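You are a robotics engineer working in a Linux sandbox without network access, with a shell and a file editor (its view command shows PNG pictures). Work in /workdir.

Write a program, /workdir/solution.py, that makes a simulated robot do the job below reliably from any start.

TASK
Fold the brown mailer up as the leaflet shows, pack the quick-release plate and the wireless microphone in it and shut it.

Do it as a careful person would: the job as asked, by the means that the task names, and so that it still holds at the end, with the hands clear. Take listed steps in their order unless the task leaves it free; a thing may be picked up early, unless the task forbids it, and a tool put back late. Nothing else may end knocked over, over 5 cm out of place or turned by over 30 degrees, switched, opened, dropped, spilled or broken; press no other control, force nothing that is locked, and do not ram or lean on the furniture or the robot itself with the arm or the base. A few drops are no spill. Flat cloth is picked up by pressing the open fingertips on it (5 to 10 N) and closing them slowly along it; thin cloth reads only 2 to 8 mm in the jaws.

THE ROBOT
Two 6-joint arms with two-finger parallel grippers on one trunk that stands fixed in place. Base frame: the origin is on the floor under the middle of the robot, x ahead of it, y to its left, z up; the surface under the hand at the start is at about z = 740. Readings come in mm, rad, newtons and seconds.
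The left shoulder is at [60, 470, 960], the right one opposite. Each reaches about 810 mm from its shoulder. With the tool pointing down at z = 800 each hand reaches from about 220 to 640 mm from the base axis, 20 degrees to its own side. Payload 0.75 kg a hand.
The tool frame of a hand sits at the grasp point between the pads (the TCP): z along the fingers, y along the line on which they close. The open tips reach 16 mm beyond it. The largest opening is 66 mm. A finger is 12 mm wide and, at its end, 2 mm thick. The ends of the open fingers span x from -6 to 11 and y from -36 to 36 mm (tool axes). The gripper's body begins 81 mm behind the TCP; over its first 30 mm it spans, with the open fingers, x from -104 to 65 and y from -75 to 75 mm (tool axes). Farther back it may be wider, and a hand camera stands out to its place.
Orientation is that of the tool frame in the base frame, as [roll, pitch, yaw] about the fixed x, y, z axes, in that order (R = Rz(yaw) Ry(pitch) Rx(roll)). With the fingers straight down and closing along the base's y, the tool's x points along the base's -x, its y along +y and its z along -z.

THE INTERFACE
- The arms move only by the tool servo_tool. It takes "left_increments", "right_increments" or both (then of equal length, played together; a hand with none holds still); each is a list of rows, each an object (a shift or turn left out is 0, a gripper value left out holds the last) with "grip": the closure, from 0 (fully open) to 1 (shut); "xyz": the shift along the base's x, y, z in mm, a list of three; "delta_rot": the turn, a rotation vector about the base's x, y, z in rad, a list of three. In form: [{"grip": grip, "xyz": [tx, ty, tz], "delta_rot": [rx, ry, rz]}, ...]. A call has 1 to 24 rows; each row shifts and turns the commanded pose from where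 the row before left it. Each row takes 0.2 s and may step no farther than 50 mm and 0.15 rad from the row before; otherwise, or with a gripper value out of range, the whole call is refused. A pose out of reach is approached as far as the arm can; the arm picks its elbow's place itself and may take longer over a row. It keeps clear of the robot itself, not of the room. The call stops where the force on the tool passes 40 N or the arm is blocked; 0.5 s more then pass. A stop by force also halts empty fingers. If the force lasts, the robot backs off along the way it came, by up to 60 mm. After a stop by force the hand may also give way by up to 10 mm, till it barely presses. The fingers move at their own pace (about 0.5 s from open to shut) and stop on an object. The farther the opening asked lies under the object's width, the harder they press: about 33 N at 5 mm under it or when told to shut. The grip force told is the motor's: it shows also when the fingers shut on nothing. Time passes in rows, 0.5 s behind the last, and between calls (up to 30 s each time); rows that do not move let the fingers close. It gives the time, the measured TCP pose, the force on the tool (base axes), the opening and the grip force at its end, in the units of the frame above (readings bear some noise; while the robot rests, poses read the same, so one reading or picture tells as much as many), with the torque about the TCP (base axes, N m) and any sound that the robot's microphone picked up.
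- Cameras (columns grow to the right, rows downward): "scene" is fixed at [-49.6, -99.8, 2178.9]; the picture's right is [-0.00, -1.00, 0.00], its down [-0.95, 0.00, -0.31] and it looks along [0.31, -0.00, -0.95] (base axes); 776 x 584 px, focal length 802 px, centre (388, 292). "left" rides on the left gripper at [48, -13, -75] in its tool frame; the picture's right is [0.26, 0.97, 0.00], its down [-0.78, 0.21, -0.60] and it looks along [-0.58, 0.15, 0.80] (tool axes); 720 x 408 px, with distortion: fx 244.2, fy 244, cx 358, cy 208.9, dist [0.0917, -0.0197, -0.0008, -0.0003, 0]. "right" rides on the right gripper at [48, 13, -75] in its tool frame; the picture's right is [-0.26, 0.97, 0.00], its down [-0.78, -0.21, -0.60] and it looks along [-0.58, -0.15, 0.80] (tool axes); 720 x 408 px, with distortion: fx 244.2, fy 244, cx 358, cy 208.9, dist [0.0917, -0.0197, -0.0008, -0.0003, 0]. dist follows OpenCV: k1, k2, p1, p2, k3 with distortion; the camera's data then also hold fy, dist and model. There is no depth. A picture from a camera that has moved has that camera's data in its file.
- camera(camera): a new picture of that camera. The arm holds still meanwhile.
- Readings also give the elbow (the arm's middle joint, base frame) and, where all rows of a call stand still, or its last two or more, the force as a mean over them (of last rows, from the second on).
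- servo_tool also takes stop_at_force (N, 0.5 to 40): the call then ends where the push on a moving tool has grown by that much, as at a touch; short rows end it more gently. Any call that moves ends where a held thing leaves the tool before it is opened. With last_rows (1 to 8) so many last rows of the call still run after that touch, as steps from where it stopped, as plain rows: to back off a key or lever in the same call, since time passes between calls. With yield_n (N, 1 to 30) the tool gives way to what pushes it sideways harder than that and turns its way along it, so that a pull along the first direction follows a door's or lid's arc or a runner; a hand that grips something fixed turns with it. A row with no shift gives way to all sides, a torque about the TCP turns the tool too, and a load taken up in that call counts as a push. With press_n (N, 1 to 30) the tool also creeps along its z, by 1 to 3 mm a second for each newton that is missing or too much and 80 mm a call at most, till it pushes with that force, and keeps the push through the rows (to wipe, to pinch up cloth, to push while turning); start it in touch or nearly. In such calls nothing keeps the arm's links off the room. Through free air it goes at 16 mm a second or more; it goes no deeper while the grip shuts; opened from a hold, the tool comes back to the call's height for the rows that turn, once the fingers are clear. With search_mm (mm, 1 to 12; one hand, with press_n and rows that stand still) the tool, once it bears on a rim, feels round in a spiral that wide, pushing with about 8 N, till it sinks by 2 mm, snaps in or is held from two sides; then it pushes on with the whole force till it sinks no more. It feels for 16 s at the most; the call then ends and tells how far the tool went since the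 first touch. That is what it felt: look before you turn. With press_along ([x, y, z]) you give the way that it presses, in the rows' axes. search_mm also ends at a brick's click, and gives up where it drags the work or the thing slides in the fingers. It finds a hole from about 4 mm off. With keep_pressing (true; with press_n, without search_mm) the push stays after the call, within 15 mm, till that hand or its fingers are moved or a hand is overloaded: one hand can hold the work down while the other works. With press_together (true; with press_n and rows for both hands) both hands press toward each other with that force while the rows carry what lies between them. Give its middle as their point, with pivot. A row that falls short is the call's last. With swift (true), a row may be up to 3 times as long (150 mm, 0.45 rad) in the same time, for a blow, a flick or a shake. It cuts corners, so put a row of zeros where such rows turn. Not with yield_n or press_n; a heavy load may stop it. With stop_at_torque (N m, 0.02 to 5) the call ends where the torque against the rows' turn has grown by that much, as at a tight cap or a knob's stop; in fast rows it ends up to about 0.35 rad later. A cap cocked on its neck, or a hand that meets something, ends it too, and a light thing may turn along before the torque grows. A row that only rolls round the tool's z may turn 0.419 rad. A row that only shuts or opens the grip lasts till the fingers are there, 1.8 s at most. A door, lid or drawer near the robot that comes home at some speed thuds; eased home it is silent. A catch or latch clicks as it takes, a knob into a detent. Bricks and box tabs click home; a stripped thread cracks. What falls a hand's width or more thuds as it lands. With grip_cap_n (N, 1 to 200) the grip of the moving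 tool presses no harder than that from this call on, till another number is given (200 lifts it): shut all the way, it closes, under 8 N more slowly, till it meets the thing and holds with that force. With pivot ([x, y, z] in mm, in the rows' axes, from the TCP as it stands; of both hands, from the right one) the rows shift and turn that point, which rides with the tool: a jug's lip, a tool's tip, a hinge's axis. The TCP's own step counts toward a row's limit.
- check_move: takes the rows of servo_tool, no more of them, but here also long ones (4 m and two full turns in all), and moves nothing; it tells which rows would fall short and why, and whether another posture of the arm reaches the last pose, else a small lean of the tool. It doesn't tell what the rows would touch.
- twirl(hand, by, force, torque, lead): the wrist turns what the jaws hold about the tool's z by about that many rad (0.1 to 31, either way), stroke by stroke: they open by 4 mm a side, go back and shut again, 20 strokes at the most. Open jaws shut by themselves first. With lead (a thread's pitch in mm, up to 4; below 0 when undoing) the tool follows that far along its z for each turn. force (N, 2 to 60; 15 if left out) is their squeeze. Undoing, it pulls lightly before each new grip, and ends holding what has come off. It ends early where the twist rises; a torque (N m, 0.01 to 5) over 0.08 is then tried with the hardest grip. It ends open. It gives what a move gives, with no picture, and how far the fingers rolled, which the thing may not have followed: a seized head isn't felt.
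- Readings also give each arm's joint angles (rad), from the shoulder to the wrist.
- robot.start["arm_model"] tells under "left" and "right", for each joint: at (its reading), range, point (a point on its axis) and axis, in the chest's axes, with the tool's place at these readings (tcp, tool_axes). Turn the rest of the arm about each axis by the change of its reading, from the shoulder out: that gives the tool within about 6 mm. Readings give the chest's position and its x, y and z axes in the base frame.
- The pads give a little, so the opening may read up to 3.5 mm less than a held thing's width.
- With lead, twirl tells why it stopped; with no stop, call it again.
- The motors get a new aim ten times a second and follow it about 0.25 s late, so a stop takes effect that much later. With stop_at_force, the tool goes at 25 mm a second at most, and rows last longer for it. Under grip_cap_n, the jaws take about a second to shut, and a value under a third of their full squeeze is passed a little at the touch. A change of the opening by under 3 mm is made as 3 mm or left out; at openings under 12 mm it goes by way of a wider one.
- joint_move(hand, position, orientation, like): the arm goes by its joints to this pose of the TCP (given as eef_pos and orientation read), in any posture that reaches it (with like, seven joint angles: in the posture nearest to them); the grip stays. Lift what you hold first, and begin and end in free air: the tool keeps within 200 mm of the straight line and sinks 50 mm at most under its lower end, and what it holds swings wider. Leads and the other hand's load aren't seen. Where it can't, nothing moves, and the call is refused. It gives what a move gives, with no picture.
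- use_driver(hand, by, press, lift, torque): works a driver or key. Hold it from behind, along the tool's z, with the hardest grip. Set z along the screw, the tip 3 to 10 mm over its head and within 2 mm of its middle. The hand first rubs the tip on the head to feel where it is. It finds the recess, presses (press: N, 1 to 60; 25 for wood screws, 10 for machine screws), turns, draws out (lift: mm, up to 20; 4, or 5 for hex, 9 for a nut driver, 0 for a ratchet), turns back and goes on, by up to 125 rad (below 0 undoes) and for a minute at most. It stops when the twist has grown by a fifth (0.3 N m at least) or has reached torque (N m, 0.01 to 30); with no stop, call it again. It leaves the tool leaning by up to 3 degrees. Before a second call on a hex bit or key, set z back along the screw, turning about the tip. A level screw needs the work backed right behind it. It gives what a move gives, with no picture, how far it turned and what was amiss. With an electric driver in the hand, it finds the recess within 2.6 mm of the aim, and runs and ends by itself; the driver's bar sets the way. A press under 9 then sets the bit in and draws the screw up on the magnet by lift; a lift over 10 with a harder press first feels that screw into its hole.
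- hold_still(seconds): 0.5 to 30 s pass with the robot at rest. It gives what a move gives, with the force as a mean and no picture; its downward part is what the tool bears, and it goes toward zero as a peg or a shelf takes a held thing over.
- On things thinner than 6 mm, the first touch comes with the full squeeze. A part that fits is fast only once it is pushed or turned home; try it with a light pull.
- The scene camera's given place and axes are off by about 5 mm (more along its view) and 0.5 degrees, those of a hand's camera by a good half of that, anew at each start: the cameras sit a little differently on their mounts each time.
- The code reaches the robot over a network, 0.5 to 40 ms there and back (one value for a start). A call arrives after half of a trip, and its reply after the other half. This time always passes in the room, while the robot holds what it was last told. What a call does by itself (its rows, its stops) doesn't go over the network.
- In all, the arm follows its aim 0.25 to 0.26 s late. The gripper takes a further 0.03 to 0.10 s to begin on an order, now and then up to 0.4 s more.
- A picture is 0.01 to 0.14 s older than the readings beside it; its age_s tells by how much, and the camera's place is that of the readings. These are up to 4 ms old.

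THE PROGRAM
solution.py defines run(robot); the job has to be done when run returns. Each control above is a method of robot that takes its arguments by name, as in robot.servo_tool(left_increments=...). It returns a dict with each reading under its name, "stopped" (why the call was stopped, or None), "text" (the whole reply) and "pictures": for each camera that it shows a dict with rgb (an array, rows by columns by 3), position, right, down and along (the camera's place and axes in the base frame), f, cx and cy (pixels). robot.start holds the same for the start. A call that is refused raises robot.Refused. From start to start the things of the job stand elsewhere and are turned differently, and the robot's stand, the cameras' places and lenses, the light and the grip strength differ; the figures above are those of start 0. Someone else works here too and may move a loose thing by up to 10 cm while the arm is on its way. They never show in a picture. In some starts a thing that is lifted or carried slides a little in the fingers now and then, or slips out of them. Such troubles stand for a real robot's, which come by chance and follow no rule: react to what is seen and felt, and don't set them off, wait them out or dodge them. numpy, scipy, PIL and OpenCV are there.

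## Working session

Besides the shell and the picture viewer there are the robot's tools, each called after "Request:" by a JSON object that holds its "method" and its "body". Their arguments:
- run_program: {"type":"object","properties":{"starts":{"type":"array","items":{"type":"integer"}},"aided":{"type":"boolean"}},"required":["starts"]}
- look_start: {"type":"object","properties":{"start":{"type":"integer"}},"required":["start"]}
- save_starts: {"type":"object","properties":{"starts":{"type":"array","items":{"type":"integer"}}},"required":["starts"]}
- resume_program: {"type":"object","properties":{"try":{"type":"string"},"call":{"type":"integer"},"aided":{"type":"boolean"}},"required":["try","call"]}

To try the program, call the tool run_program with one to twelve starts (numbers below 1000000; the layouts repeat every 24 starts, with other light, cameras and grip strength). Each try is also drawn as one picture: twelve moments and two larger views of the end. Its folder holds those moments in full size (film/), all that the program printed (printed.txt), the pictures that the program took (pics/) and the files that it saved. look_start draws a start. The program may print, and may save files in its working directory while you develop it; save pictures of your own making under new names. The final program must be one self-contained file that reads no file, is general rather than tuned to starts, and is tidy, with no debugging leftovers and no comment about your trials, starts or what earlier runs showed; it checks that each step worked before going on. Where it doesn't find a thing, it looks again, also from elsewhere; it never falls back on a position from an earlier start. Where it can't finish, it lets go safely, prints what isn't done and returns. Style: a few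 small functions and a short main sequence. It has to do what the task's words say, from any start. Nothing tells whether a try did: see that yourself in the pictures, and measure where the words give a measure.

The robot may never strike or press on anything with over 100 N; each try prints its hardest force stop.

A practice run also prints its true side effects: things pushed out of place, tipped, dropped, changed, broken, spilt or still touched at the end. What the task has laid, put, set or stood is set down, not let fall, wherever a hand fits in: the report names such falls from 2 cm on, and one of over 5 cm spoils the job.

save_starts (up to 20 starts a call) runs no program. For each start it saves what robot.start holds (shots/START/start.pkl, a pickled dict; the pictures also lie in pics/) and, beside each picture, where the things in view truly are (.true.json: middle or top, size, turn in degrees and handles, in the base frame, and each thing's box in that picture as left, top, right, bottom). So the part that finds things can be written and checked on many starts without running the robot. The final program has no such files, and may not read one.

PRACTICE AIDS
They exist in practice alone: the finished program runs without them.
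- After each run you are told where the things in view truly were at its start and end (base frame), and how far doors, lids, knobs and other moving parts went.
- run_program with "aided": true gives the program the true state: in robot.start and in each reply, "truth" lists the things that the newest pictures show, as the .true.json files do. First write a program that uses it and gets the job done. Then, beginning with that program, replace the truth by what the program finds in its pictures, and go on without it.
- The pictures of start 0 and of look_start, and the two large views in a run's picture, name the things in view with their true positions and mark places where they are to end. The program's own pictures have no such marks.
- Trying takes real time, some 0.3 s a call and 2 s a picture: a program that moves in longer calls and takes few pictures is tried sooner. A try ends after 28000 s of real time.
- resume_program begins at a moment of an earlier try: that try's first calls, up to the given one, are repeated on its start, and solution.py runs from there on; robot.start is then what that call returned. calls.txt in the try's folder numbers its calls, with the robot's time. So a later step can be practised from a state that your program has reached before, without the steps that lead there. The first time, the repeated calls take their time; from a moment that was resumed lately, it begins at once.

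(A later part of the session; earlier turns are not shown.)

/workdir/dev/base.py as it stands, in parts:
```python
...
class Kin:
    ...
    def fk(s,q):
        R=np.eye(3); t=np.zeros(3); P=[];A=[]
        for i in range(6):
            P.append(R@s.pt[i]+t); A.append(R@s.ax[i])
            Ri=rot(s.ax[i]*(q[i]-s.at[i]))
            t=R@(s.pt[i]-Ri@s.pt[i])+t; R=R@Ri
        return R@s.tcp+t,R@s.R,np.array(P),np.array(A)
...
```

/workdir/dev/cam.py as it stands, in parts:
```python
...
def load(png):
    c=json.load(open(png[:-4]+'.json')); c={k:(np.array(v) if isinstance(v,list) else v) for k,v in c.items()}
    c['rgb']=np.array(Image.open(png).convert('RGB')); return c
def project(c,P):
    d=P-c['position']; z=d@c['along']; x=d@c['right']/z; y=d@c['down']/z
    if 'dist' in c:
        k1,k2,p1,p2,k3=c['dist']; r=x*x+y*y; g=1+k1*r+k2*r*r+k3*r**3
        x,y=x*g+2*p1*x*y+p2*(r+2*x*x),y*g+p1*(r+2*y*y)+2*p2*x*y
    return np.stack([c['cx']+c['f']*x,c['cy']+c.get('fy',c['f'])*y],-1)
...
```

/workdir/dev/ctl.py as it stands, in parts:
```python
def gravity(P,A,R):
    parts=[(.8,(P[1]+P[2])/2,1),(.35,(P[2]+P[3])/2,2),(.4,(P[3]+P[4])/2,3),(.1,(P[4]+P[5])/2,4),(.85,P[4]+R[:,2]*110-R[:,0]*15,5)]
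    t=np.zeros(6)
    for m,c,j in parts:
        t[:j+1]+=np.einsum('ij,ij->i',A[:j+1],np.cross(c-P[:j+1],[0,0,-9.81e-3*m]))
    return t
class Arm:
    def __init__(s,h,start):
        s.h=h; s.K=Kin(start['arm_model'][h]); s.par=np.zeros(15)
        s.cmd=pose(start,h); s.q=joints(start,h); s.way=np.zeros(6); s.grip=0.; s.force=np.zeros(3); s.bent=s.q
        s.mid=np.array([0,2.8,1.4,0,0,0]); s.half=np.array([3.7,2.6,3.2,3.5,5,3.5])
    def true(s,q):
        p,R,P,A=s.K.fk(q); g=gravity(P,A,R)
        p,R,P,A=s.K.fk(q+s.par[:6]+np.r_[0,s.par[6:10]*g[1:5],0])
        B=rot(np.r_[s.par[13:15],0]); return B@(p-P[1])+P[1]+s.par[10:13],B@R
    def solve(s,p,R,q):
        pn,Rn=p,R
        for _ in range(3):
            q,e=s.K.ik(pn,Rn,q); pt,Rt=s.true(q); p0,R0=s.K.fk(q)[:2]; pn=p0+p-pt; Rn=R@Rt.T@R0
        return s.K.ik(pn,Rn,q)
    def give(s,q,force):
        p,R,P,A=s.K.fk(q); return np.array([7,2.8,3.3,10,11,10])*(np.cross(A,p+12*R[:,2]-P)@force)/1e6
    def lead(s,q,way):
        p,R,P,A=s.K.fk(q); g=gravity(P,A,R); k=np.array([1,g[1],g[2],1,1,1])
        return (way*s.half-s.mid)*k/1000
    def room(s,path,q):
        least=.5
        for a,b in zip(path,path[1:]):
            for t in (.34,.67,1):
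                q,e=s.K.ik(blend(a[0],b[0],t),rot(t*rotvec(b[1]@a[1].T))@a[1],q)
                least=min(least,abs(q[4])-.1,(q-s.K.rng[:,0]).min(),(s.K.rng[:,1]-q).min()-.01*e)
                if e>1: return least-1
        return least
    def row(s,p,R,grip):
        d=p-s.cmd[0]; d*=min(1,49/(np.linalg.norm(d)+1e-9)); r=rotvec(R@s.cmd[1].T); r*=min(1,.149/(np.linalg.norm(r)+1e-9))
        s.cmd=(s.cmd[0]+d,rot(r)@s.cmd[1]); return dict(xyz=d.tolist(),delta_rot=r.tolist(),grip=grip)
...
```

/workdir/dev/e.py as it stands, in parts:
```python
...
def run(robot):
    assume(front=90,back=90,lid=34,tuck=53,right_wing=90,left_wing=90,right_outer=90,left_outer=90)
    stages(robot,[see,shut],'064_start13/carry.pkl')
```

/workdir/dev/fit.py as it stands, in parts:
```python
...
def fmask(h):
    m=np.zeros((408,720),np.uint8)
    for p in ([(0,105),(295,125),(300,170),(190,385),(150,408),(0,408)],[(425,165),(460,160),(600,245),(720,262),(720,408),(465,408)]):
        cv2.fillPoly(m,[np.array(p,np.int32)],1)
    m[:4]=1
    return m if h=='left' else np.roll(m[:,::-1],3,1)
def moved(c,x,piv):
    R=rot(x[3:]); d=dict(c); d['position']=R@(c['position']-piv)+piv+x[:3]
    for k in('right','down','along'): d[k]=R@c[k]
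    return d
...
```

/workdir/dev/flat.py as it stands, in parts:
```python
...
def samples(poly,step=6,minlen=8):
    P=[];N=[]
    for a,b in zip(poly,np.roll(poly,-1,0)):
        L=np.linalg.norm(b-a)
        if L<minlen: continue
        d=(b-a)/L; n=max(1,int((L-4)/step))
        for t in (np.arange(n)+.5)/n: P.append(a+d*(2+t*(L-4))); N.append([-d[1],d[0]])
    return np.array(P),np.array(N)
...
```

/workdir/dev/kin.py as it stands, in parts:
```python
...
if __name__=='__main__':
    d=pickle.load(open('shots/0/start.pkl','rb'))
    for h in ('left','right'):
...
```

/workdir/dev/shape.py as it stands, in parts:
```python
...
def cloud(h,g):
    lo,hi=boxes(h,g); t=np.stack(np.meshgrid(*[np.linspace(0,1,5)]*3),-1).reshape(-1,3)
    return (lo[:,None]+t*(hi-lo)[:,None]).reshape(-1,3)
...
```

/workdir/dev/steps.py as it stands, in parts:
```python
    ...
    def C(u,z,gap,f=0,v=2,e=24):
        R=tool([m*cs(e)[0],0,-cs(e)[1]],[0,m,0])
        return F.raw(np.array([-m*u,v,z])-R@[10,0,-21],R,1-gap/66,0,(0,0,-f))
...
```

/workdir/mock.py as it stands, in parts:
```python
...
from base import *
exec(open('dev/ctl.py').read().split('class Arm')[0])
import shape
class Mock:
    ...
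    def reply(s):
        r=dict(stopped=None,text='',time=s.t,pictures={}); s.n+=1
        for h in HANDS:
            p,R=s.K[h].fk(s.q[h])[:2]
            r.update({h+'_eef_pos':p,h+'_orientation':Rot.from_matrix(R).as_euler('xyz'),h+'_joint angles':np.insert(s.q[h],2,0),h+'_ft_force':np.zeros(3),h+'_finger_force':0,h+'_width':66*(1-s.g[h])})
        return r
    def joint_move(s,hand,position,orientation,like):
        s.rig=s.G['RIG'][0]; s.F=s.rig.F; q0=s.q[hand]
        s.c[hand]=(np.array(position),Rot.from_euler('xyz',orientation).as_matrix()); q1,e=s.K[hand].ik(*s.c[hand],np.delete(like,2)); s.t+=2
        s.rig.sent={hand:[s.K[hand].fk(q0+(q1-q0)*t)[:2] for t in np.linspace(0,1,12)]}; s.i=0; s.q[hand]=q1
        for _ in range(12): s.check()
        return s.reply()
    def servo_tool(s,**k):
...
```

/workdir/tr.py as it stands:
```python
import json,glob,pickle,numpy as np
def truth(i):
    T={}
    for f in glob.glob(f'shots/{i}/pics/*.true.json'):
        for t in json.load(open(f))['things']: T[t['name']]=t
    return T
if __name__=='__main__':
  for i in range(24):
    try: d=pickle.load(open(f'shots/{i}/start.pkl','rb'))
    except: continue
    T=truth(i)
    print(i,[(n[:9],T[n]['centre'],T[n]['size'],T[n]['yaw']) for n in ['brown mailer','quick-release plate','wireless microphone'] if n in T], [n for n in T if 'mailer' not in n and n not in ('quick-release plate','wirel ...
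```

View /workdir/start0/pics/000_scene.png

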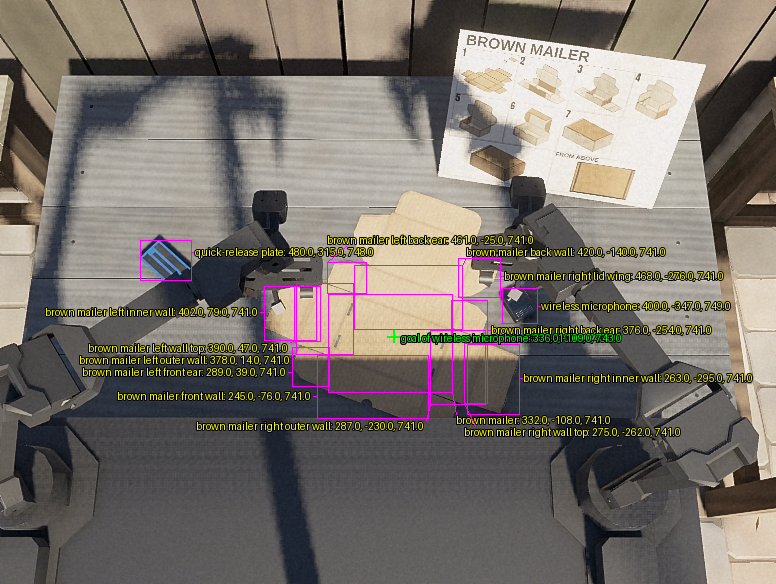

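```bash
cd /workdir && python3 -c "
import cv2,numpy as np,glob,json
from tr import truth
for i in (4,5): print(truth(i)['folded teal t-shirt'])
for i in (1,19,21): print(truth(i)['leaflet'])
a=[cv2.imread(f'shots/{i}/pics/000_{h}.png') for i in (5,8) for h in ('left','right')]
cv2.imwrite('v/a.png',np.vstack([np.hstack(a[:2]),np.hstack(a[2:])]))
import pickle
for i in range(24):
    d=pickle.load(open(f'shots/{i}/start.pkl','rb')); print(i,np.round(d['left_eef_pos']),np.round(d['right_eef_pos']),np.round(d['left_orientation'],1),np.round(d['chest position']))
"
```

```text
{'name': 'folded teal t-shirt', 'centre': [328.0, 1009.0, 771.0], 'size': [215.0, 244.0, 21.0], 'yaw': -89.0, 'tilt': 0, 'foot_top_z': [759.0, 783.0], 'box': [480, 1, 741, 226]}
{'name': 'folded teal t-shirt', 'centre': [320.0, 1062.0, 750.0], 'size': [215.0, 244.0, 21.0], 'yaw': -91.0, 'tilt': 0, 'foot_top_z': [738.0, 762.0], 'box': [487, 29, 705, 205]}
{'name': 'leaflet', 'centre': [635.0, -442.0, 873.0], 'size': [420.0, 193.0, 265.0], 'yaw': -87.0, 'tilt': 0, 'foot_top_z': [740.0, 1005.0], 'box': [7, 226, 155, 319]}
{'name': 'leaflet', 'centre': [764.0, -386.0, 873.0], 'size': [420.0, 193.0, 265.0], 'yaw': -89.0, 'tilt': 0, 'foot_top_z': [740.0, 1005.0], 'box': [3, 239, 226, 427]}
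{'name': 'leaflet', 'centre': [678.0, -387.0, 873.0], 'size': [420.0, 193.0, 265.0], 'yaw': -104.0, 'tilt': 0, 'foot_top_z': [740.0, 1005.0]}
0 [ 347.   71. 1000.] [ 358. -294. 1020.] [ 3.1 -0.  -3.1] [ -0.   0. 960.]
1 [ 284.   60. 1056.] [ 458. -272.  975.] [ 3.1 -0.  -3.1] [  0.  -0. 960.]
2 [370. 194. 968.] [ 335. -114. 1015.] [ 3.1 -0.   3.1] [ -0.  -0. 960.]
3 [ 349.   63. 1038.] [ 402. -285. 1020.] [ 3.1 -0.   3.1] [  0.  -0. 960.]
4 [ 337.  705. 1018.] [ 386. -161.  986.] [-3.1 -0.  -3.1] [  0.  -0. 960.]
5 [314. 727. 970.] [ 379. -176.  994.] [-3.1 -0.   3.1] [ -0.   0. 960.]
6 [ 450.  304. 1003.] [ 283.  -65. 1052.] [ 3.1 -0.   3.1] [ -0.  -0. 960.]
7 [ 331.  126. 1018.] [ 395. -137.  967.] [ 3.1 -0.   3.1] [ -0.   0. 960.]
8 [ 332.  124. 1004.] [ 357. -219. 1024.] [ 3.1 -0.   3.1] [  0.  -0. 960.]
9 [ 322.  148. 1036.] [ 333. -708.  985.] [ 3.1 -0.   3.1] [ -0.   0. 960.]
10 [ 325.  142. 1046.] [ 339. -100. 1021.] [ 3.1 -0.   3.1] [ -0.   0. 960.]
11 [ 331.  126. 1036.] [ 298. -744. 1003.] [ 3.1 -0.   3.1] [  0.   0. 960.]
12 [ 319.  156. 1070.] [ 264. -119. 1070.] [ 3.1 -0.  -3.1] [  0.  -0. 960.]
13 [385. 164. 968.] [ 358. -216. 1070.] [ 3.1 -0.   3.1] [  0.   0. 960.]
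14 [349.  60. 989.] [ 358. -216. 1067.] [ 3.1 -0.  -3.1] [ -0.  -0. 960.]
15 [ 333.  120. 1038.] [ 368. -197.  970.] [ 3.1 -0.   3.1] [ -0.  -0. 960.]
16 [388. 156. 979.] [ 417. -767.  990.] [ 3.1 -0.   3.1] [ -0.   0. 960.]
17 [ 331.  125. 1025.] [ 274.  -96. 1058.] [ 3.1 -0.   3.1] [ -0.   0. 960.]
18 [ 349.   62. 1005.] [ 352. -226. 1058.] [ 3.1 -0.   3.1] [  0.   0. 960.]
19 [ 284.   60. 1050.] [ 468. -328.  988.] [ 3.1 -0.  -3.1] [ -0.   0. 960.]
20 [395. 136. 972.] [ 367. -200.  986.] [ 3.1 -0.   3.1] [ -0.  -0. 960.]
21 [ 345.  697. 1062.] [ 361. -210.  973.] [-3.1 -0.  -3.1] [  0.   0. 960.]
22 [ 343.   87. 1016.] [ 312. -167. 1048.] [ 3.1 -0.   3.1] [ -0.   0. 960.]
23 [ 337.  108. 1020.] [ 336. -250. 1031.] [ 3.1 -0.  -3.1] [ -0.  -0. 960.]
```

View /workdir/v/a.png

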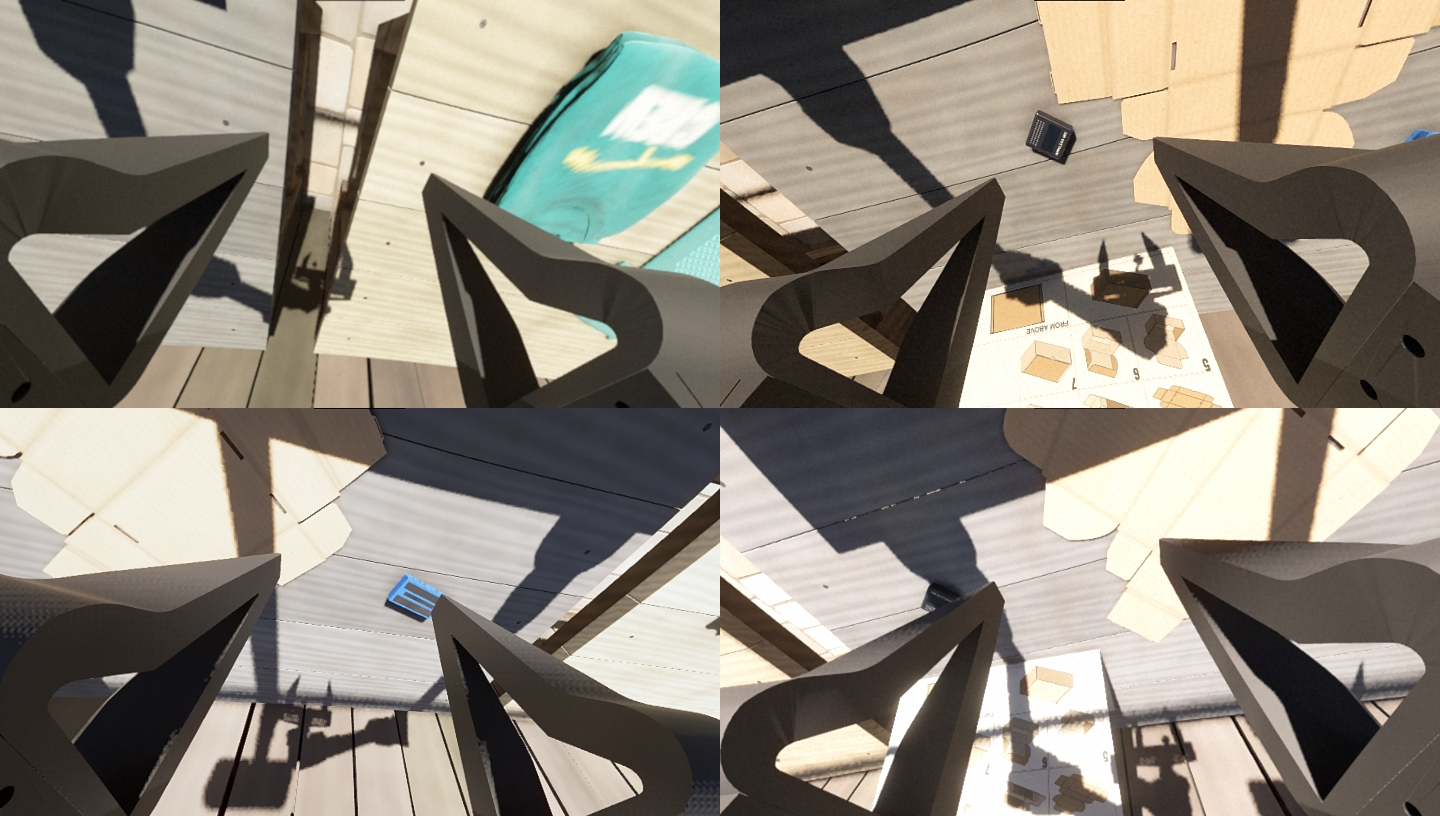

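```bash
cd /workdir && python3 --version && grep -i -m3 -A3 "slip" runs/065_start13/printed.txt | cut -c1-250; tail -5 runs/065_start13/calls.txt | cut -c1-200; grep -n "left the tool" runs/*/calls.txt | head -3 | cut -c1-500; python3 - <<'E'
import pickle,numpy as np
np.set_printoptions(suppress=True,precision=3,linewidth=160)
for i in (0,13):
    d=pickle.load(open(f'shots/{i}/start.pkl','rb'))
    for k,v in d['arm_model']['left'].items(): print(k,np.array(v).tolist())
for i in range(24):
    d=pickle.load(open(f'shots/{i}/start.pkl','rb')); c=d['pictures']['scene']; l=d['pictures']['left']
    print(i,c['position'].round(),c['along'].round(2),round(c['f']),c['rgb'].shape[:2],'dist' in c,'|',round(l['f']),l['rgb'].shape[:2])
E
```

```text
Python 3.13.15
slip stopped in row 4 (right hand): the held 
free [352.0, -10.0, 741.0] -90.0 0 | F90 B91 lo90 lt80 li100 ro90 rt80 ri100 L62 lw88 rw88 T104 | l[4,-4,12]F[-17,10,5] r[2,-1,6]F[2,6,-6]
home [352.0, -10.0, 741.0] -90.0 0 | F89 B91 lo90 lt80 li100 ro90 rt80 ri100 L91 lw89 rw89 T89 | l[3,-4,12]F[7,-4,-2] r[-2,-3,-3]F[3,8,12]
off [352.0, -10.0, 741.0] -90.0 0 | F89 B91 lo90 lt80 li100 ro90 rt80 ri100 L91 lw89 rw89 T89 | l[3,-3,12]F[6,-2,-3] r[0,5,10]F[-1,-2,-7]
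243 442.3 s servo_tool
244 472.9 s hold_still
245 472.9 s camera
246 503.5 s hold_still
247 503.5 s camera
at [0.94789, 0.48956, 0.0, 1.0725, 0.0, 1.59139, 0.94684]
range [[-3.05433, 3.05433], [-1.81514, 1.22173], [0.0, 0.0], [0.03491, 3.10669], [-3.05433, 3.05433], [-1.8326, 2.19911], [-3.05433, 3.05433]]
point [[60.0, 470.0, -48.1], [60.0, 470.0, 0.0], [60.0, 470.0, 0.0], [172.9, 312.7, 236.8], [289.6, 150.3, 238.5], [347.9, 69.1, 239.4], [347.2, 70.1, 134.7]]
axis [[0.0, 0.0, -1.0], [0.8122, 0.5833, 0.0], [0.0, 0.0, 0.0], [0.8122, 0.5833, 0.0], [-0.5833, 0.8122, -0.0088], [0.8122, 0.5833, 0.0001], [0.0069, -0.0096, 0.9999]]
slides [False, False, False, False, False, False, False]
tcp [346.6, 71.0, 39.7]
tool_axes [[-1.0, 0.0004, 0.0061], [0.0004, 1.0, 0.0096], [-0.0061, 0.0096, -0.9999]]
at [0.75573, 0.33353, 0.0, 1.42646, 0.00122, 1.39539, 0.75433]
range [[-3.05433, 3.05433], [-1.81514, 1.22173], [0.0, 0.0], [0.03491, 3.10669], [-3.05433, 3.05433], [-1.8326, 2.19911], [-3.05433, 3.05433]]
point [[60.0, 470.0, -48.0], [60.0, 470.0, 0.0], [60.0, 470.0, 0.0], [172.4, 364.0, 264.0], [315.4, 229.3, 226.3], [386.9, 162.0, 207.5], [385.7, 162.9, 102.8]]
axis [[0.0, 0.0, -1.0], [0.6858, 0.7278, 0.0], [0.0, 0.0, 0.0], [0.6858, 0.7278, 0.0], [-0.7148, 0.6736, 0.1882], [0.6856, 0.728, -0.0013], [0.0111, -0.0087, 0.9999]]
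slides [False, False, False, False, False, False, False]
tcp [384.7, 163.7, 7.8]
tool_axes [[-0.9999, 0.0004, 0.0103], [0.0005, 1.0, 0.0087], [-0.0103, 0.0087, -0.9999]]
0 [ -50. -100. 2179.] [ 0.31 -0.   -0.95] 802 (584, 776) False | 244 (408, 720)
1 [ -12. -211. 1821.] [ 0.31  0.06 -0.95] 620 (584, 776) False | 244 (408, 720)
2 [ 146.  -79. 1861.] [ 0.2   0.02 -0.98] 662 (584, 776) False | 244 (408, 720)
3 [  27. -197. 2175.] [ 0.25  0.02 -0.97] 802 (584, 776) False | 244 (408, 720)
4 [ 100.    8. 2031.] [ 0.21 -0.08 -0.98] 645 (584, 776) False | 244 (408, 720)
5 [-298.  836. 1447.] [ 0.66 -0.56 -0.49] 688 (584, 776) False | 244 (408, 720)
6 [ 138. -182. 1840.] [ 0.34  0.13 -0.93] 656 (584, 776) False | 244 (408, 720)
7 [ 169.  -33. 1822.] [ 0.19  0.06 -0.98] 620 (584, 776) False | 244 (408, 720)
8 [ -88.  -76. 2156.] [ 0.38 -0.04 -0.92] 802 (584, 776) False | 244 (408, 720)
9 [ 180. -166. 1931.] [ 0.21  0.09 -0.97] 679 (584, 776) False | 244 (408, 720)
10 [ 141. -362. 1825.] [ 0.34  0.23 -0.91] 658 (584, 776) False | 244 (408, 720)
11 [ 241. -986. 1566.] [ 0.22  0.77 -0.6 ] 784 (584, 776) False | 244 (408, 720)
12 [   2. -100. 1855.] [ 0.32  0.02 -0.95] 664 (584, 776) False | 244 (408, 720)
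13 [ 244. -116. 1825.] [ 0.11  0.02 -0.99] 673 (584, 776) False | 244 (408, 720)
14 [   35. -1346.  1419.] [ 0.28  0.85 -0.45] 802 (584, 776) False | 244 (408, 720)
15 [ -34. -369. 2132.] [ 0.31  0.16 -0.94] 802 (584, 776) False | 244 (408, 720)
16 [  57. -372. 1911.] [ 0.38  0.27 -0.89] 802 (584, 776) False | 244 (408, 720)
17 [ -94.   -5. 2134.] [ 0.37 -0.03 -0.93] 802 (584, 776) False | 244 (408, 720)
18 [ 202. -334. 1801.] [ 0.29  0.11 -0.95] 772 (584, 776) False | 244 (408, 720)
19 [ 188.  -96. 1879.] [ 0.2   0.01 -0.98] 657 (584, 776) False | 244 (408, 720)
20 [ -68. -120. 2172.] [ 0.31 -0.   -0.95] 802 (584, 776) False | 244 (408, 720)
21 [ 114. -183. 1956.] [ 0.22  0.05 -0.97] 704 (584, 776) False | 244 (408, 720)
22 [  10. -150. 2183.] [ 0.27  0.02 -0.96] 802 (584, 776) False | 244 (408, 720)
23 [ 168. -916. 1375.] [ 0.31  0.79 -0.53] 694 (584, 776) False | 244 (408, 720)
```

```bash
mkdir -p /workdir/src && cd /workdir && cat > src/a_base.py <<'E'
"""Folds a one-piece card mailer, packs a quick-release plate and a microphone in it and shuts it.

The flat blank serves as the target on which arms and cameras are calibrated. After that a jointed
model of the mailer is fitted to the edges in the pictures, to aim each fold and to check it.
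Lengths are in mm and forces in N; folds and tool leans are in degrees, joints and yaws in rad.
"""
from collections import namedtuple
from itertools import accumulate, product

import cv2
import numpy as np
from scipy.ndimage import gaussian_filter1d, map_coordinates
from scipy.spatial.transform import Rotation

HANDS = ("left", "right")
SIDE = {"left": 1, "right": -1}
TABLE = 740.0
JAWS = 66.0
X, Y, Z = np.eye(3)
NONE = np.zeros(3)


class Snag(Exception):
    """Something did not go as it should."""


def unit(v):
    return np.asarray(v, float) / np.linalg.norm(v, axis=-1, keepdims=True)


def cos(degrees):
    return np.cos(np.radians(degrees))


def sin(degrees):
    return np.sin(np.radians(degrees))


def blend(a, b, t):
    return a + (b - a) * t


def wrap(angle, period=2 * np.pi):
    return (angle + period / 2) % period - period / 2


def rotation(vector):
    return cv2.Rodrigues(np.asarray(vector, float))[0]


def turn(axis, degrees):
    return rotation(axis * np.radians(degrees))


def turn_between(a, b):
    return Rotation.from_matrix(b @ a.T).as_rotvec()


def tool_axes(pointing, closing):
    z = unit(pointing)
    y = unit(closing - z * (closing @ z))
    return np.c_[np.cross(y, z), y, z]
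E
cat > src/b_arm.py <<'E'


# ---------------------------------------------------------------- arms

Pose = namedtuple("Pose", "place axes gap push", defaults=(JAWS, NONE))

JOINTS = [0, 1, 3, 4, 5, 6]
WRIST = 200.0
COMPLIANCE = np.array([7, 2.8, 3.3, 10, 11, 10]) * 1e-6
SAG = np.array([0, 2.8, 1.4, 0, 0, 0]) * 1e-3
FRICTION = np.array([3.7, 2.6, 3.2, 3.5, 5, 3.5]) * 1e-3
MASSES = np.array([0, 0.8, 0.35, 0.4, 0.1, 0.85])
ZEROS, FLEX, SHIFT, LEAN, LENS_SHIFT, LENS_TURN = (slice(*s) for s in ((0, 6), (6, 10), (10, 13), (13, 15), (15, 18), (18, 21)))
ERROR_SIZES = np.repeat([0.04, 0.02, 5, 0.01, 3, 0.005], [6, 4, 3, 2, 3, 3])


def read_pose(reply, hand):
    return np.array(reply[hand + "_eef_pos"]), Rotation.from_euler("xyz", reply[hand + "_orientation"]).as_matrix()


def camera_axes(picture):
    return np.c_[picture["right"], picture["down"], picture["along"]]


def between(a, b, t):
    axes = rotation(t * turn_between(a.axes, b.axes)) @ a.axes
    return Pose(blend(a.place, b.place, t), axes, blend(a.gap, b.gap, t), blend(a.push, b.push, t))


def gravity_torques(points, axes, tool):
    centres = np.r_[(points[:5] + points[1:]) / 2, [points[4] + tool @ [-15, 0, 110]]]
    moments = np.cumsum((MASSES[:, None] * centres)[::-1], axis=0)[::-1]
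    levers = moments - np.cumsum(MASSES[::-1])[::-1, None] * points
    return 9.81e-3 * (axes[:, 1] * levers[:, 0] - axes[:, 0] * levers[:, 1])


class Arm:
    """One arm: its kinematics as read, its calibrated errors and what it was last told."""

    def __init__(self, hand, start):
        model, chest = start["arm_model"][hand], np.array(start["chest position"])
        self.zero, axes, points, self.limits = (np.array(model[key])[JOINTS] for key in ("at", "axis", "point", "range"))
        self.axes, self.points = unit(axes), points + chest
        self.tool = np.array(model["tcp"]) + chest, Rotation.from_matrix(np.array(model["tool_axes"]).T).as_matrix()
        self.twists = np.zeros((6, 4, 4))
        self.twists[:, :3, :3] = np.cross(np.eye(3), self.axes[:, None])
        self.twists[:, :3, 3] = np.cross(self.points, self.axes)
        self.told = place, tool = read_pose(start, hand)
        picture = start["pictures"][hand]
        self.lens = (picture["position"] - place) @ tool, tool.T @ camera_axes(picture)
        self.errors = np.zeros(len(ERROR_SIZES))
        self.rise = 0.0
        self.rest_at(np.array(start[hand + "_joint angles"])[JOINTS], JAWS)

    def rest_at(self, q, gap, way=0):
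        self.q = self.bent = q
        self.way = np.zeros(6) + way
        self.goal = Pose(*self.tool_pose(q), gap)

    def forward(self, q):
        """The tool's place and axes and the joints' points and axes, as the motors tell them."""
        a = (q - self.zero)[:, None, None]
        steps = np.eye(4) + np.sin(a) * self.twists + (1 - np.cos(a)) * (self.twists @ self.twists)
        links = np.array(list(accumulate(steps, np.matmul)))
        turns, shifts = links[:, :3, :3], links[:, :3, 3]
        points = np.einsum("nij,nj->ni", turns, self.points) + shifts
        return turns[5] @ self.tool[0] + shifts[5], turns[5] @ self.tool[1], points, np.einsum("nij,nj->ni", turns, self.axes)

    def inverse(self, place, tool, q):
        """The readings nearest to q for a pose as read, and by how much they miss it."""
        for _ in range(60):
            p, r, points, axes = self.forward(q)
            miss = np.r_[place - p, WRIST * turn_between(r, tool)]
            if np.abs(miss).max() < 0.02:
                break
            jacobian = np.c_[np.cross(axes, p - points), WRIST * axes]
            step = np.linalg.solve(jacobian @ jacobian.T + 25 * np.eye(6), jacobian @ miss)
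            q = np.clip(q + step * min(1, 0.4 / np.abs(step).max()), *self.limits.T)
        return q, np.abs(miss).max()

    def corrected(self, q, errors):
        _, tool, points, axes = self.forward(q)
        flex = errors[FLEX] * gravity_torques(points, axes, tool)[1:5]
        place, tool, points, _ = self.forward(q + errors[ZEROS] + np.r_[0, flex, 0])
        lean = rotation(np.r_[errors[LEAN], 0])
        return lean @ (place - points[1]) + points[1] + errors[SHIFT], lean @ tool

    def tool_pose(self, q):
        place, tool = self.corrected(q, self.errors)
        return place - self.rise * Z, tool

    def camera_pose(self, q, errors):
        place, tool = self.corrected(q, errors)
        return place + tool @ (self.lens[0] + errors[LENS_SHIFT]), tool @ rotation(errors[LENS_TURN]) @ self.lens[1]

    def solve(self, pose, q):
        """The readings nearest to q at which the tool truly has this pose, and by how much they miss it."""
        for _ in range(3):
            (place, tool), (p, r, _, _) = self.tool_pose(q), self.forward(q)
            q, miss = self.inverse(p + pose.place - place, pose.axes @ tool.T @ r, q)
        return q, miss

    def loads(self, q):
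        _, tool, points, axes = self.forward(q)
        return np.r_[1, gravity_torques(points, axes, tool)[1:3], 1, 1, 1]

    def command(self, pose):
        """The joint command that reaches the pose and pushes as asked, in spite of sag and friction."""
        self.goal, self.q = pose, self.solve(pose, self.q)[0]
        place, tool, points, axes = self.forward(self.q)
        bent = self.q + COMPLIANCE * (np.cross(axes, place + 12 * tool[:, 2] - points) @ pose.push)
        self.way, self.bent = np.clip(self.way + (bent - self.bent) / 0.002, -1, 1), bent
        return bent + (self.way * FRICTION - SAG) * self.loads(self.q)

    def row(self, command, gap):
        place, tool = self.forward(command)[:2]
        shift, spin = place - self.told[0], turn_between(self.told[1], tool)
        shift, spin = shift / max(1, np.linalg.norm(shift) / 49), spin / max(1, np.linalg.norm(spin) / 0.149)
        self.told = self.told[0] + shift, rotation(spin) @ self.told[1]
        return {"xyz": shift.tolist(), "delta_rot": spin.tolist(), "grip": float(np.clip(1 - gap / JAWS, 0, 1))}

    def rows_to(self, pose, step, squeeze):
        goal, norm = self.goal, np.linalg.norm
        return int(np.ceil(max(1, norm(pose.place - goal.place) / step, norm(turn_between(goal.axes, pose.axes)) / 0.1,
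                               abs(pose.gap - goal.gap) / squeeze, norm(pose.push - goal.push) / 8)))

    def room(self, path, q):
        """How far the joints stay from their limits and from the stretched wrist along a path."""
        least = 0.5
        for (a, b), t in product(zip(path, path[1:]), (1 / 3, 2 / 3, 1)):
            q, miss = self.inverse(*between(a, b, t)[:2], q)
            least = min(least, abs(q[4]) - 0.1, (q - self.limits[:, 0]).min(), (self.limits[:, 1] - q).min())
            if miss > 1:
                return least - 1
        return least

    def posture(self, path):
        """The readings at the first pose of a path that leave most room for the rest of it."""
        seeds = (np.r_[self.q[:3], wrist] for wrist in product((-1.5, 1.5), (1, -1), (-2, 0, 2)))
        found = {tuple(q.round(1)): q for q, miss in (self.solve(path[0], seed) for seed in seeds) if miss < 1}
        if not found:
            raise Snag("a pose is out of reach")
        return max(found.values(), key=lambda q: self.room(path, q) - 0.02 * np.abs(q - self.q).sum())


def standby(hand, pose):
    """The pose with the wrist drawn back to where the tool may swing freely."""
    return Pose(np.array([340, 340 * SIDE[hand], 1090]) + WRIST * pose.axes[:, 2], pose.axes, pose.gap)


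class Rig:
    """Moves both arms. Paths are given as {hand: [Pose, ...]}."""

    def __init__(self, robot):
        self.robot, self.reply = robot, robot.start
        self.arms = {hand: Arm(hand, robot.start) for hand in HANDS}
        self.heard = ""

    def reading(self, hand):
        return self.arms[hand].inverse(*read_pose(self.reply, hand), np.array(self.reply[hand + "_joint angles"])[JOINTS])[0]

    def width(self, hand):
        return self.reply[hand + "_width"]

    def order(self, hand, command):
        arm = self.arms[hand]
        place, tool = arm.forward(command)[:2]
        self.reply = self.robot.joint_move(hand=hand, position=place.tolist(), like=np.insert(command, 2, 0).tolist(),
                                           orientation=Rotation.from_matrix(tool).as_euler("xyz").tolist())
        arm.told = place, tool

    def swing(self, hand, q, halvings=2):
        """Goes by the joints, in halves if the whole way is refused."""
        arm = self.arms[hand]
        try:
            self.order(hand, q)
        except self.robot.Refused as refusal:
            if not halvings:
                raise Snag(f"the {hand} arm finds no way") from refusal
            self.swing(hand, (arm.q + q) / 2, halvings - 1)
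            self.swing(hand, q, halvings - 1)
        else:
            arm.rest_at(q, arm.goal.gap, np.sign(q - arm.q))

    def move(self, paths, step=12, squeeze=JAWS, cap=None):
        """Leads the hands along their paths together, by at most `step` and `squeeze` mm a row."""
        rows = {hand: [] for hand in paths}
        for poses in zip(*paths.values()):
            count = max(self.arms[hand].rows_to(pose, step, squeeze) for hand, pose in zip(paths, poses))
            for hand, pose in zip(paths, poses):
                arm = self.arms[hand]
                steps = [between(arm.goal, pose, (k + 1) / count) for k in range(count)]
                rows[hand] += [(arm.command(p), p.gap) for p in steps]
        while any(rows.values()):
            done = self.play({hand: part[:24] for hand, part in rows.items()}, {"grip_cap_n": cap} if cap else {})
            rows = {hand: part[done:] for hand, part in rows.items()}

    def play(self, rows, options):
        """Sends one call and returns how many of its rows were run."""
        increments = {hand + "_increments": [self.arms[hand].row(*row) for row in part] for hand, part in rows.items()}
        self.reply = self.robot.servo_tool(**increments, **options)
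        self.heard += self.reply.get("heard") or ""
        stop = self.reply["stopped"] or next((key for key in self.reply if "reach" in key), None)
        if stop and "left the tool" in stop:
            done = int(stop.split("row ")[1].split()[0].strip(":"))
            for hand, part in rows.items():
                self.order(hand, part[done - 1][0])
            return done
        if stop:
            for hand, arm in self.arms.items():
                arm.told = read_pose(self.reply, hand)
                arm.rest_at(self.reading(hand), self.width(hand))
            raise Snag(stop)
        return 24

    def enter(self, paths):
        """Brings hands from standby to the first poses of their paths."""
        for hand, path in paths.items():
            self.swing(hand, self.arms[hand].posture([standby(hand, path[0])] + path))
        self.move({hand: path[:1] for hand, path in paths.items()}, step=40)

    def rest(self, hands=HANDS):
        self.move({hand: [standby(hand, self.arms[hand].goal)] for hand in hands}, step=40)

    def touch(self, paths):
        """Presses the fingertips lightly on what lies at the ends of the paths, and corrects the arms' heights by it."""
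        self.move({hand: path[:-1] + [path[-1]._replace(place=path[-1].place - 3 * Z)] for hand, path in paths.items()}, step=8)
        for hand, path in paths.items():
            arm = self.arms[hand]
            arm.rise += arm.tool_pose(self.reading(hand))[0][2] - path[-1].place[2]
            arm.goal = arm.goal._replace(place=arm.tool_pose(arm.q)[0])
E
cat > t9.py <<'E'
import pickle,sys,time
src=open('src/a_base.py').read()+open('src/b_arm.py').read(); exec(src)
np.set_printoptions(suppress=True,precision=3,linewidth=160)
st=pickle.load(open('shots/0/start.pkl','rb')); a=Arm('left',st)
sys.path.insert(0,'dev'); import base; exec(open('dev/ctl.py').read().split('class Arm')[0].replace('np.','np.'))
K=base.Kin(st['arm_model']['left'],np.array(st['chest position'])); q=a.q+[.2,.1,-.3,.5,-.4,.7]
print(K.fk(q)[0],a.forward(q)[0],np.abs(K.fk(q)[2]-a.forward(q)[2]).max())
p,R,P,A=K.fk(q); print(gravity(P,A,R),gravity_torques(P,A,R))
a.errors=ERROR_SIZES*np.random.default_rng(0).normal(size=21)*.7
t=time.time(); q2,m=a.solve(Pose(*a.tool_pose(q)),q+.05); print(q2-q,m,time.time()-t); print(a.lens)
E
python3 t9.py
```

```text
[ 231.422 -127.908 1095.056] [ 231.422 -127.908 1095.056] 2.2737367544323206e-13
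[ 0.     9.002  4.549 -0.316  0.488  0.059] [ 0.     9.002  4.549 -0.316  0.488  0.059]
[ 0.    -0.006  0.011  0.    -0.005 -0.001] 9.43382207146913e-05 0.002465963363647461
(array([ 47.885, -12.173, -75.495]), array([[ 0.255, -0.777, -0.575],
       [ 0.967,  0.205,  0.152],
       [ 0.   , -0.595,  0.804]]))
```

```bash
cd /workdir && python3 - <<'E'
import re
s=open('src/b_arm.py').read()
s=s.replace("ERROR_SIZES = np.repeat([0.04, 0.02, 5, 0.01, 3, 0.005], [6, 4, 3, 2, 3, 3])","ERROR_SIZES = np.repeat([0.04, 0.004, 0.015, 6, 0.01, 3, 0.005], [6, 2, 2, 3, 2, 3, 3])")
open('src/b_arm.py','w').write(s)
E
cat > design.py <<'E'
import pickle,sys,time,json
exec(open('src/a_base.py').read()+open('src/b_arm.py').read())
np.set_printoptions(suppress=True,precision=2,linewidth=160)
sys.path.insert(0,'dev'); import shape,flat,fit,cam
from tr import truth
st=pickle.load(open('shots/0/start.pkl','rb')); a=Arm('left',st); pic=st['pictures']['left']; M=cv2.dilate(fit.fmask('left'),np.ones((9,9),np.uint8))
CL=shape.cloud('left',0)[::7]
def camera(q,err=None):
    p,R=a.camera_pose(q,np.zeros(21) if err is None else err); return dict(pic,position=p,right=R[:,0],down=R[:,1],along=R[:,2])
def seen(c,P):
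    d=P-c['position']; p=cam.project(c,P); ok=(d@c['along']>.45*np.linalg.norm(d,axis=1))&(p[:,0]>4)&(p[:,0]<715)&(p[:,1]>4)&(p[:,1]<403)
    ok[ok]=M[p[ok,1].astype(int),p[ok,0].astype(int)]==0; return ok
def safe(q,low=90,across=-130):
    p,R=a.forward(q)[:2]; C=CL@R.T+p
    return C[:,2].min()>740+low and C[:,1].min()>across and np.maximum(C[:,0]-200,C[:,2]-870).min()>0 and C[:,0].min()>120 and not ((C[:,0]>500+(C[:,2]-780)*.65)&(C[:,1]>100)&(C[:,2]<1040)).any()
def way(q0,q1,low=70): return all(safe(blend(q0,q1,t),low) for t in np.linspace(.1,.9,7))
PS,NS=flat.samples(flat.OUT,10)
def blank(x,y,yaw):
    R=rotation([0,0,yaw]); return np.c_[PS,0*PS[:,0]+1.5]@R.T+[x,y,740],np.c_[NS,0*PS[:,0]]@R.T
def info(q,P,N):
    c=camera(q); ok=seen(c,P); d=P-c['position']; ok&=(-d[:,2]>.35*np.linalg.norm(d,axis=1))
    if ok.sum()<25: return np.zeros((24,24)),ok.sum()
    P,N=P[ok],N[ok]; p=cam.project(c,P); t=cam.project(c,P+np.cross(N,Z))-p; n=unit(np.c_[-t[:,1],t[:,0]]); piv=P.mean(0); sc=np.r_[.1,.1,.1,.001,.001,.001]
    J=np.stack([((cam.project(fit.moved(c,np.eye(6)[k]*sc[k],piv),P)-p)*n).sum(1)/sc[k] for k in range(6)],1)
    cov=np.linalg.inv(J.T@J/1.+np.diag(1e-6/sc**2)); p0,R0=a.camera_pose(q,np.zeros(21)); B=[]
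    for k in range(21):
        p1,R1=a.camera_pose(q,np.eye(21)[k]*ERROR_SIZES[k]*.01); w=turn_between(R0,R1); B.append(np.r_[p1-p0-np.cross(w,p0-piv),w]*100)
    B+=[np.r_[30,0,0,0,0,0],np.r_[0,30,0,0,0,0],np.r_[np.cross(Z,piv-[418,0,740]),Z]*.1]; B=np.array(B).T
    return B.T@np.linalg.inv(cov+np.diag([.6**2]*3+[.003**2]*3))@B,ok.sum()
def tipjac(q):
    f=lambda e:(lambda p,R:p+R@[0,0,16])(*a.corrected(q,e)); p=f(np.zeros(21))
    return np.c_[np.array([(f(np.eye(21)[k]*ERROR_SIZES[k]*.01)-p)*100 for k in range(21)]).T,-30*X,-30*Y,-.1*np.cross(Z,p-[418,0,740])]
rng=np.random.default_rng(1)
def cands(n,zr,lean,low,q6=2.4):
    out=[]
    while len(out)<n:
        z=rotation(Z*rng.uniform(-3.2,3.2))@turn(Y,rng.uniform(0,lean))@-Z; R=tool_axes(z,rng.normal(size=3))
        w=np.array([rng.uniform(240,560),rng.uniform(-20,450),rng.uniform(*zr)])
        q,m=a.inverse(w+200*R[:,2],R,np.r_[a.q[:3],0,1.2,0]); q=q.round(1)
        if m<.1 and q[2]>.6 and .3<q[4]<2.0 and abs(q[5])<q6 and abs(q[3])<1.3 and safe(q,low): out.append(q)
    return out
QS=a.solve(standby('left',Pose(NONE,tool_axes(-Z,Y))),a.q)[0]
if __name__=='__main__':
    L=[]
    for i in range(24):
        t=truth(i)['brown mailer']; L+=[(t['centre'][0],s*t['centre'][1],np.radians(t['yaw'] if s>0 else 180-t['yaw'])) for s in (1,-1)]
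    L=[L[i] for i in (0,1,9,12,13,16,17,20,26,28,29,44)]; B=[blank(*l) for l in L]
    G=np.array([[x,y,749] for x in range(250,680,30) for y in range(130,560,30)])
    W=[tipjac(a.inverse(np.array([x,y,760.]),tool_axes(-Z,d),np.r_[a.q[:3],0,1.2,0])[0]) for x,y in((300,250),(450,400),(600,220),(400,100)) for d in (Y,X)]
    for w in W: w[:,21:]=0
    W=np.vstack(W); C=cands(260,(1080,1280),32,100,1.9); I=[np.array([info(q,*b)[0] for b in B]) for q in C]
    def cover(q):
        c=camera(q); d=G-c['position']; r=np.linalg.norm(d,axis=1); return seen(c,G)*np.clip((-d[:,2]/r-.5)*5,0,1)
    V=[cover(q) for q in C]
    def cost(S):
        H=np.eye(24)+sum(I[i] for i in S); H[:,21:,21:]+=np.eye(3)*25; e=np.sqrt(np.einsum('ij,njk,ik->n',W,np.linalg.inv(H),W)/len(W)).mean(); v=sum(V[i] for i in S)
        return e+6*np.mean(np.clip(2.5-v,0,9)**2),e,np.percentile(v,[0,5,25,50])
    S=list(rng.choice(len(C),6))
    for it in range(3):
        for k in range(6): S[k]=min(range(len(C)),key=lambda j:cost(S[:k]+[j]+S[k+1:])[0]+(j in S[:k]+S[k+1:]))
        print(cost(S))
    from itertools import permutations
    Q=[QS]+[C[i] for i in S]; D=np.array([[np.abs(p-q).max()+10*(not way(p,q)) for q in Q] for p in Q])
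    o=min(permutations(range(1,7)),key=lambda o:D[(0,)+o,o+(0,)].sum()); print(D[(0,)+o,o+(0,)],QS)
    for i in o: p,R=a.forward(Q[i])[:2]; print(tuple(Q[i].tolist()),p,R[:,2],-R[:,0],[int(info(Q[i],*b)[1]) for b in B])
E
time python3 design.py
```

```text
(np.float64(4.457663545669295), np.float64(4.382714546866946), array([1.68, 2.36, 3.  , 3.93]))
(np.float64(4.437833942900886), np.float64(4.3562182774318705), array([1.68, 2.33, 3.  , 3.  ]))
(np.float64(4.437833942900886), np.float64(4.3562182774318705), array([1.68, 2.33, 3.  , 3.  ]))
[0.83 1.2  0.8  0.9  0.7  1.   1.17] [0.43 0.01 2.17 0.   0.97 0.43]
(1.0, 0.1, 1.7, 0.0, 1.8, -0.4) [ 218.15  223.54 1005.4 ] [-0.24  0.37 -0.9 ] [ 0.12 -0.91 -0.41] [44, 72, 49, 85, 28, 47, 51, 53, 54, 56, 56, 44]
(0.3, 0.0, 1.6, -0.3, 1.5, -1.6) [ 428.77  417.53 1060.69] [ 0.13  0.27 -0.95] [-0.32 -0.9  -0.3 ] [73, 87, 103, 77, 49, 96, 97, 98, 88, 87, 103, 86]
(0.6, 0.3, 1.6, -0.5, 1.1, -0.8) [491.52 278.08 955.04] [ 0.39  0.25 -0.89] [ 0.03 -0.96 -0.26] [33, 67, 30, 73, 44, 33, 49, 40, 39, 30, 34, 39]
(0.5, -0.3, 1.9, 0.4, 1.6, 0.1) [ 248.07  278.69 1071.92] [-0.24 -0.32 -0.92] [ 0.91 -0.4  -0.09] [70, 85, 95, 84, 50, 74, 84, 94, 91, 85, 95, 73]
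(0.8, 0.0, 1.8, -0.3, 1.7, 0.6) [ 299.51  307.38 1013.53] [-0.03  0.45 -0.89] [ 0.98 -0.18 -0.12] [0, 13, 9, 56, 0, 3, 8, 8, 7, 7, 7, 0]
(0.2, 0.5, 1.2, 0.4, 1.2, 1.6) [577.91 291.15 976.84] [ 0.17 -0.4  -0.9 ] [ 0.1   0.91 -0.39] [9, 43, 26, 48, 0, 20, 48, 30, 30, 33, 30, 17]
real	0m16.908s
user	0m16.718s
sys	0m0.113s
```

```bash
cd /workdir && df -h . | tail -1; du -sh runs; ls runs/065_start13/pics | tail -4; ls -la runs/065_start13/pics | tail -3; head -3 runs/065_start13/calls.txt; ls -ld --time-style=full-iso runs/04[01]_start13 runs/041_start13/solution.py runs/041_start13/*.pkl runs/041_start13/film.png | cut -c30-
```

```text
/dev/vda        252G  2.3G   79G   3% /
808M	runs
296_scene.json
296_scene.png
299_scene.json
299_scene.png
-rw-r--r-- 1 agent agent 664199 Jan  1  1970 296_scene.png
-rw-r--r-- 1 agent agent    197 Jan  1  1970 299_scene.json
-rw-r--r-- 1 agent agent 664424 Jan  1  1970 299_scene.png
1 2.1 s joint_move
2 3.6 s joint_move
3 9.7 s servo_tool
096 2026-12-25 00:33:28.451281476 +0000 runs/040_start13
096 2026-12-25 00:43:52.643304289 +0000 runs/041_start13
721 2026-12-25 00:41:56.253870720 +0000 runs/041_start13/back.pkl
707 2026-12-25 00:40:09.276640786 +0000 runs/041_start13/ears.pkl
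707 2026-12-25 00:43:39.532789934 +0000 runs/041_start13/earsL.pkl
707 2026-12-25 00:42:50.567295623 +0000 runs/041_start13/earsR.pkl
327 1970-01-01 00:00:00.000000000 +0000 runs/041_start13/film.png
721 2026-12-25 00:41:02.775040577 +0000 runs/041_start13/front.pkl
707 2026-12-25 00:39:27.579265242 +0000 runs/041_start13/home.pkl
570 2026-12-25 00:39:05.166418588 +0000 runs/041_start13/solution.py
```

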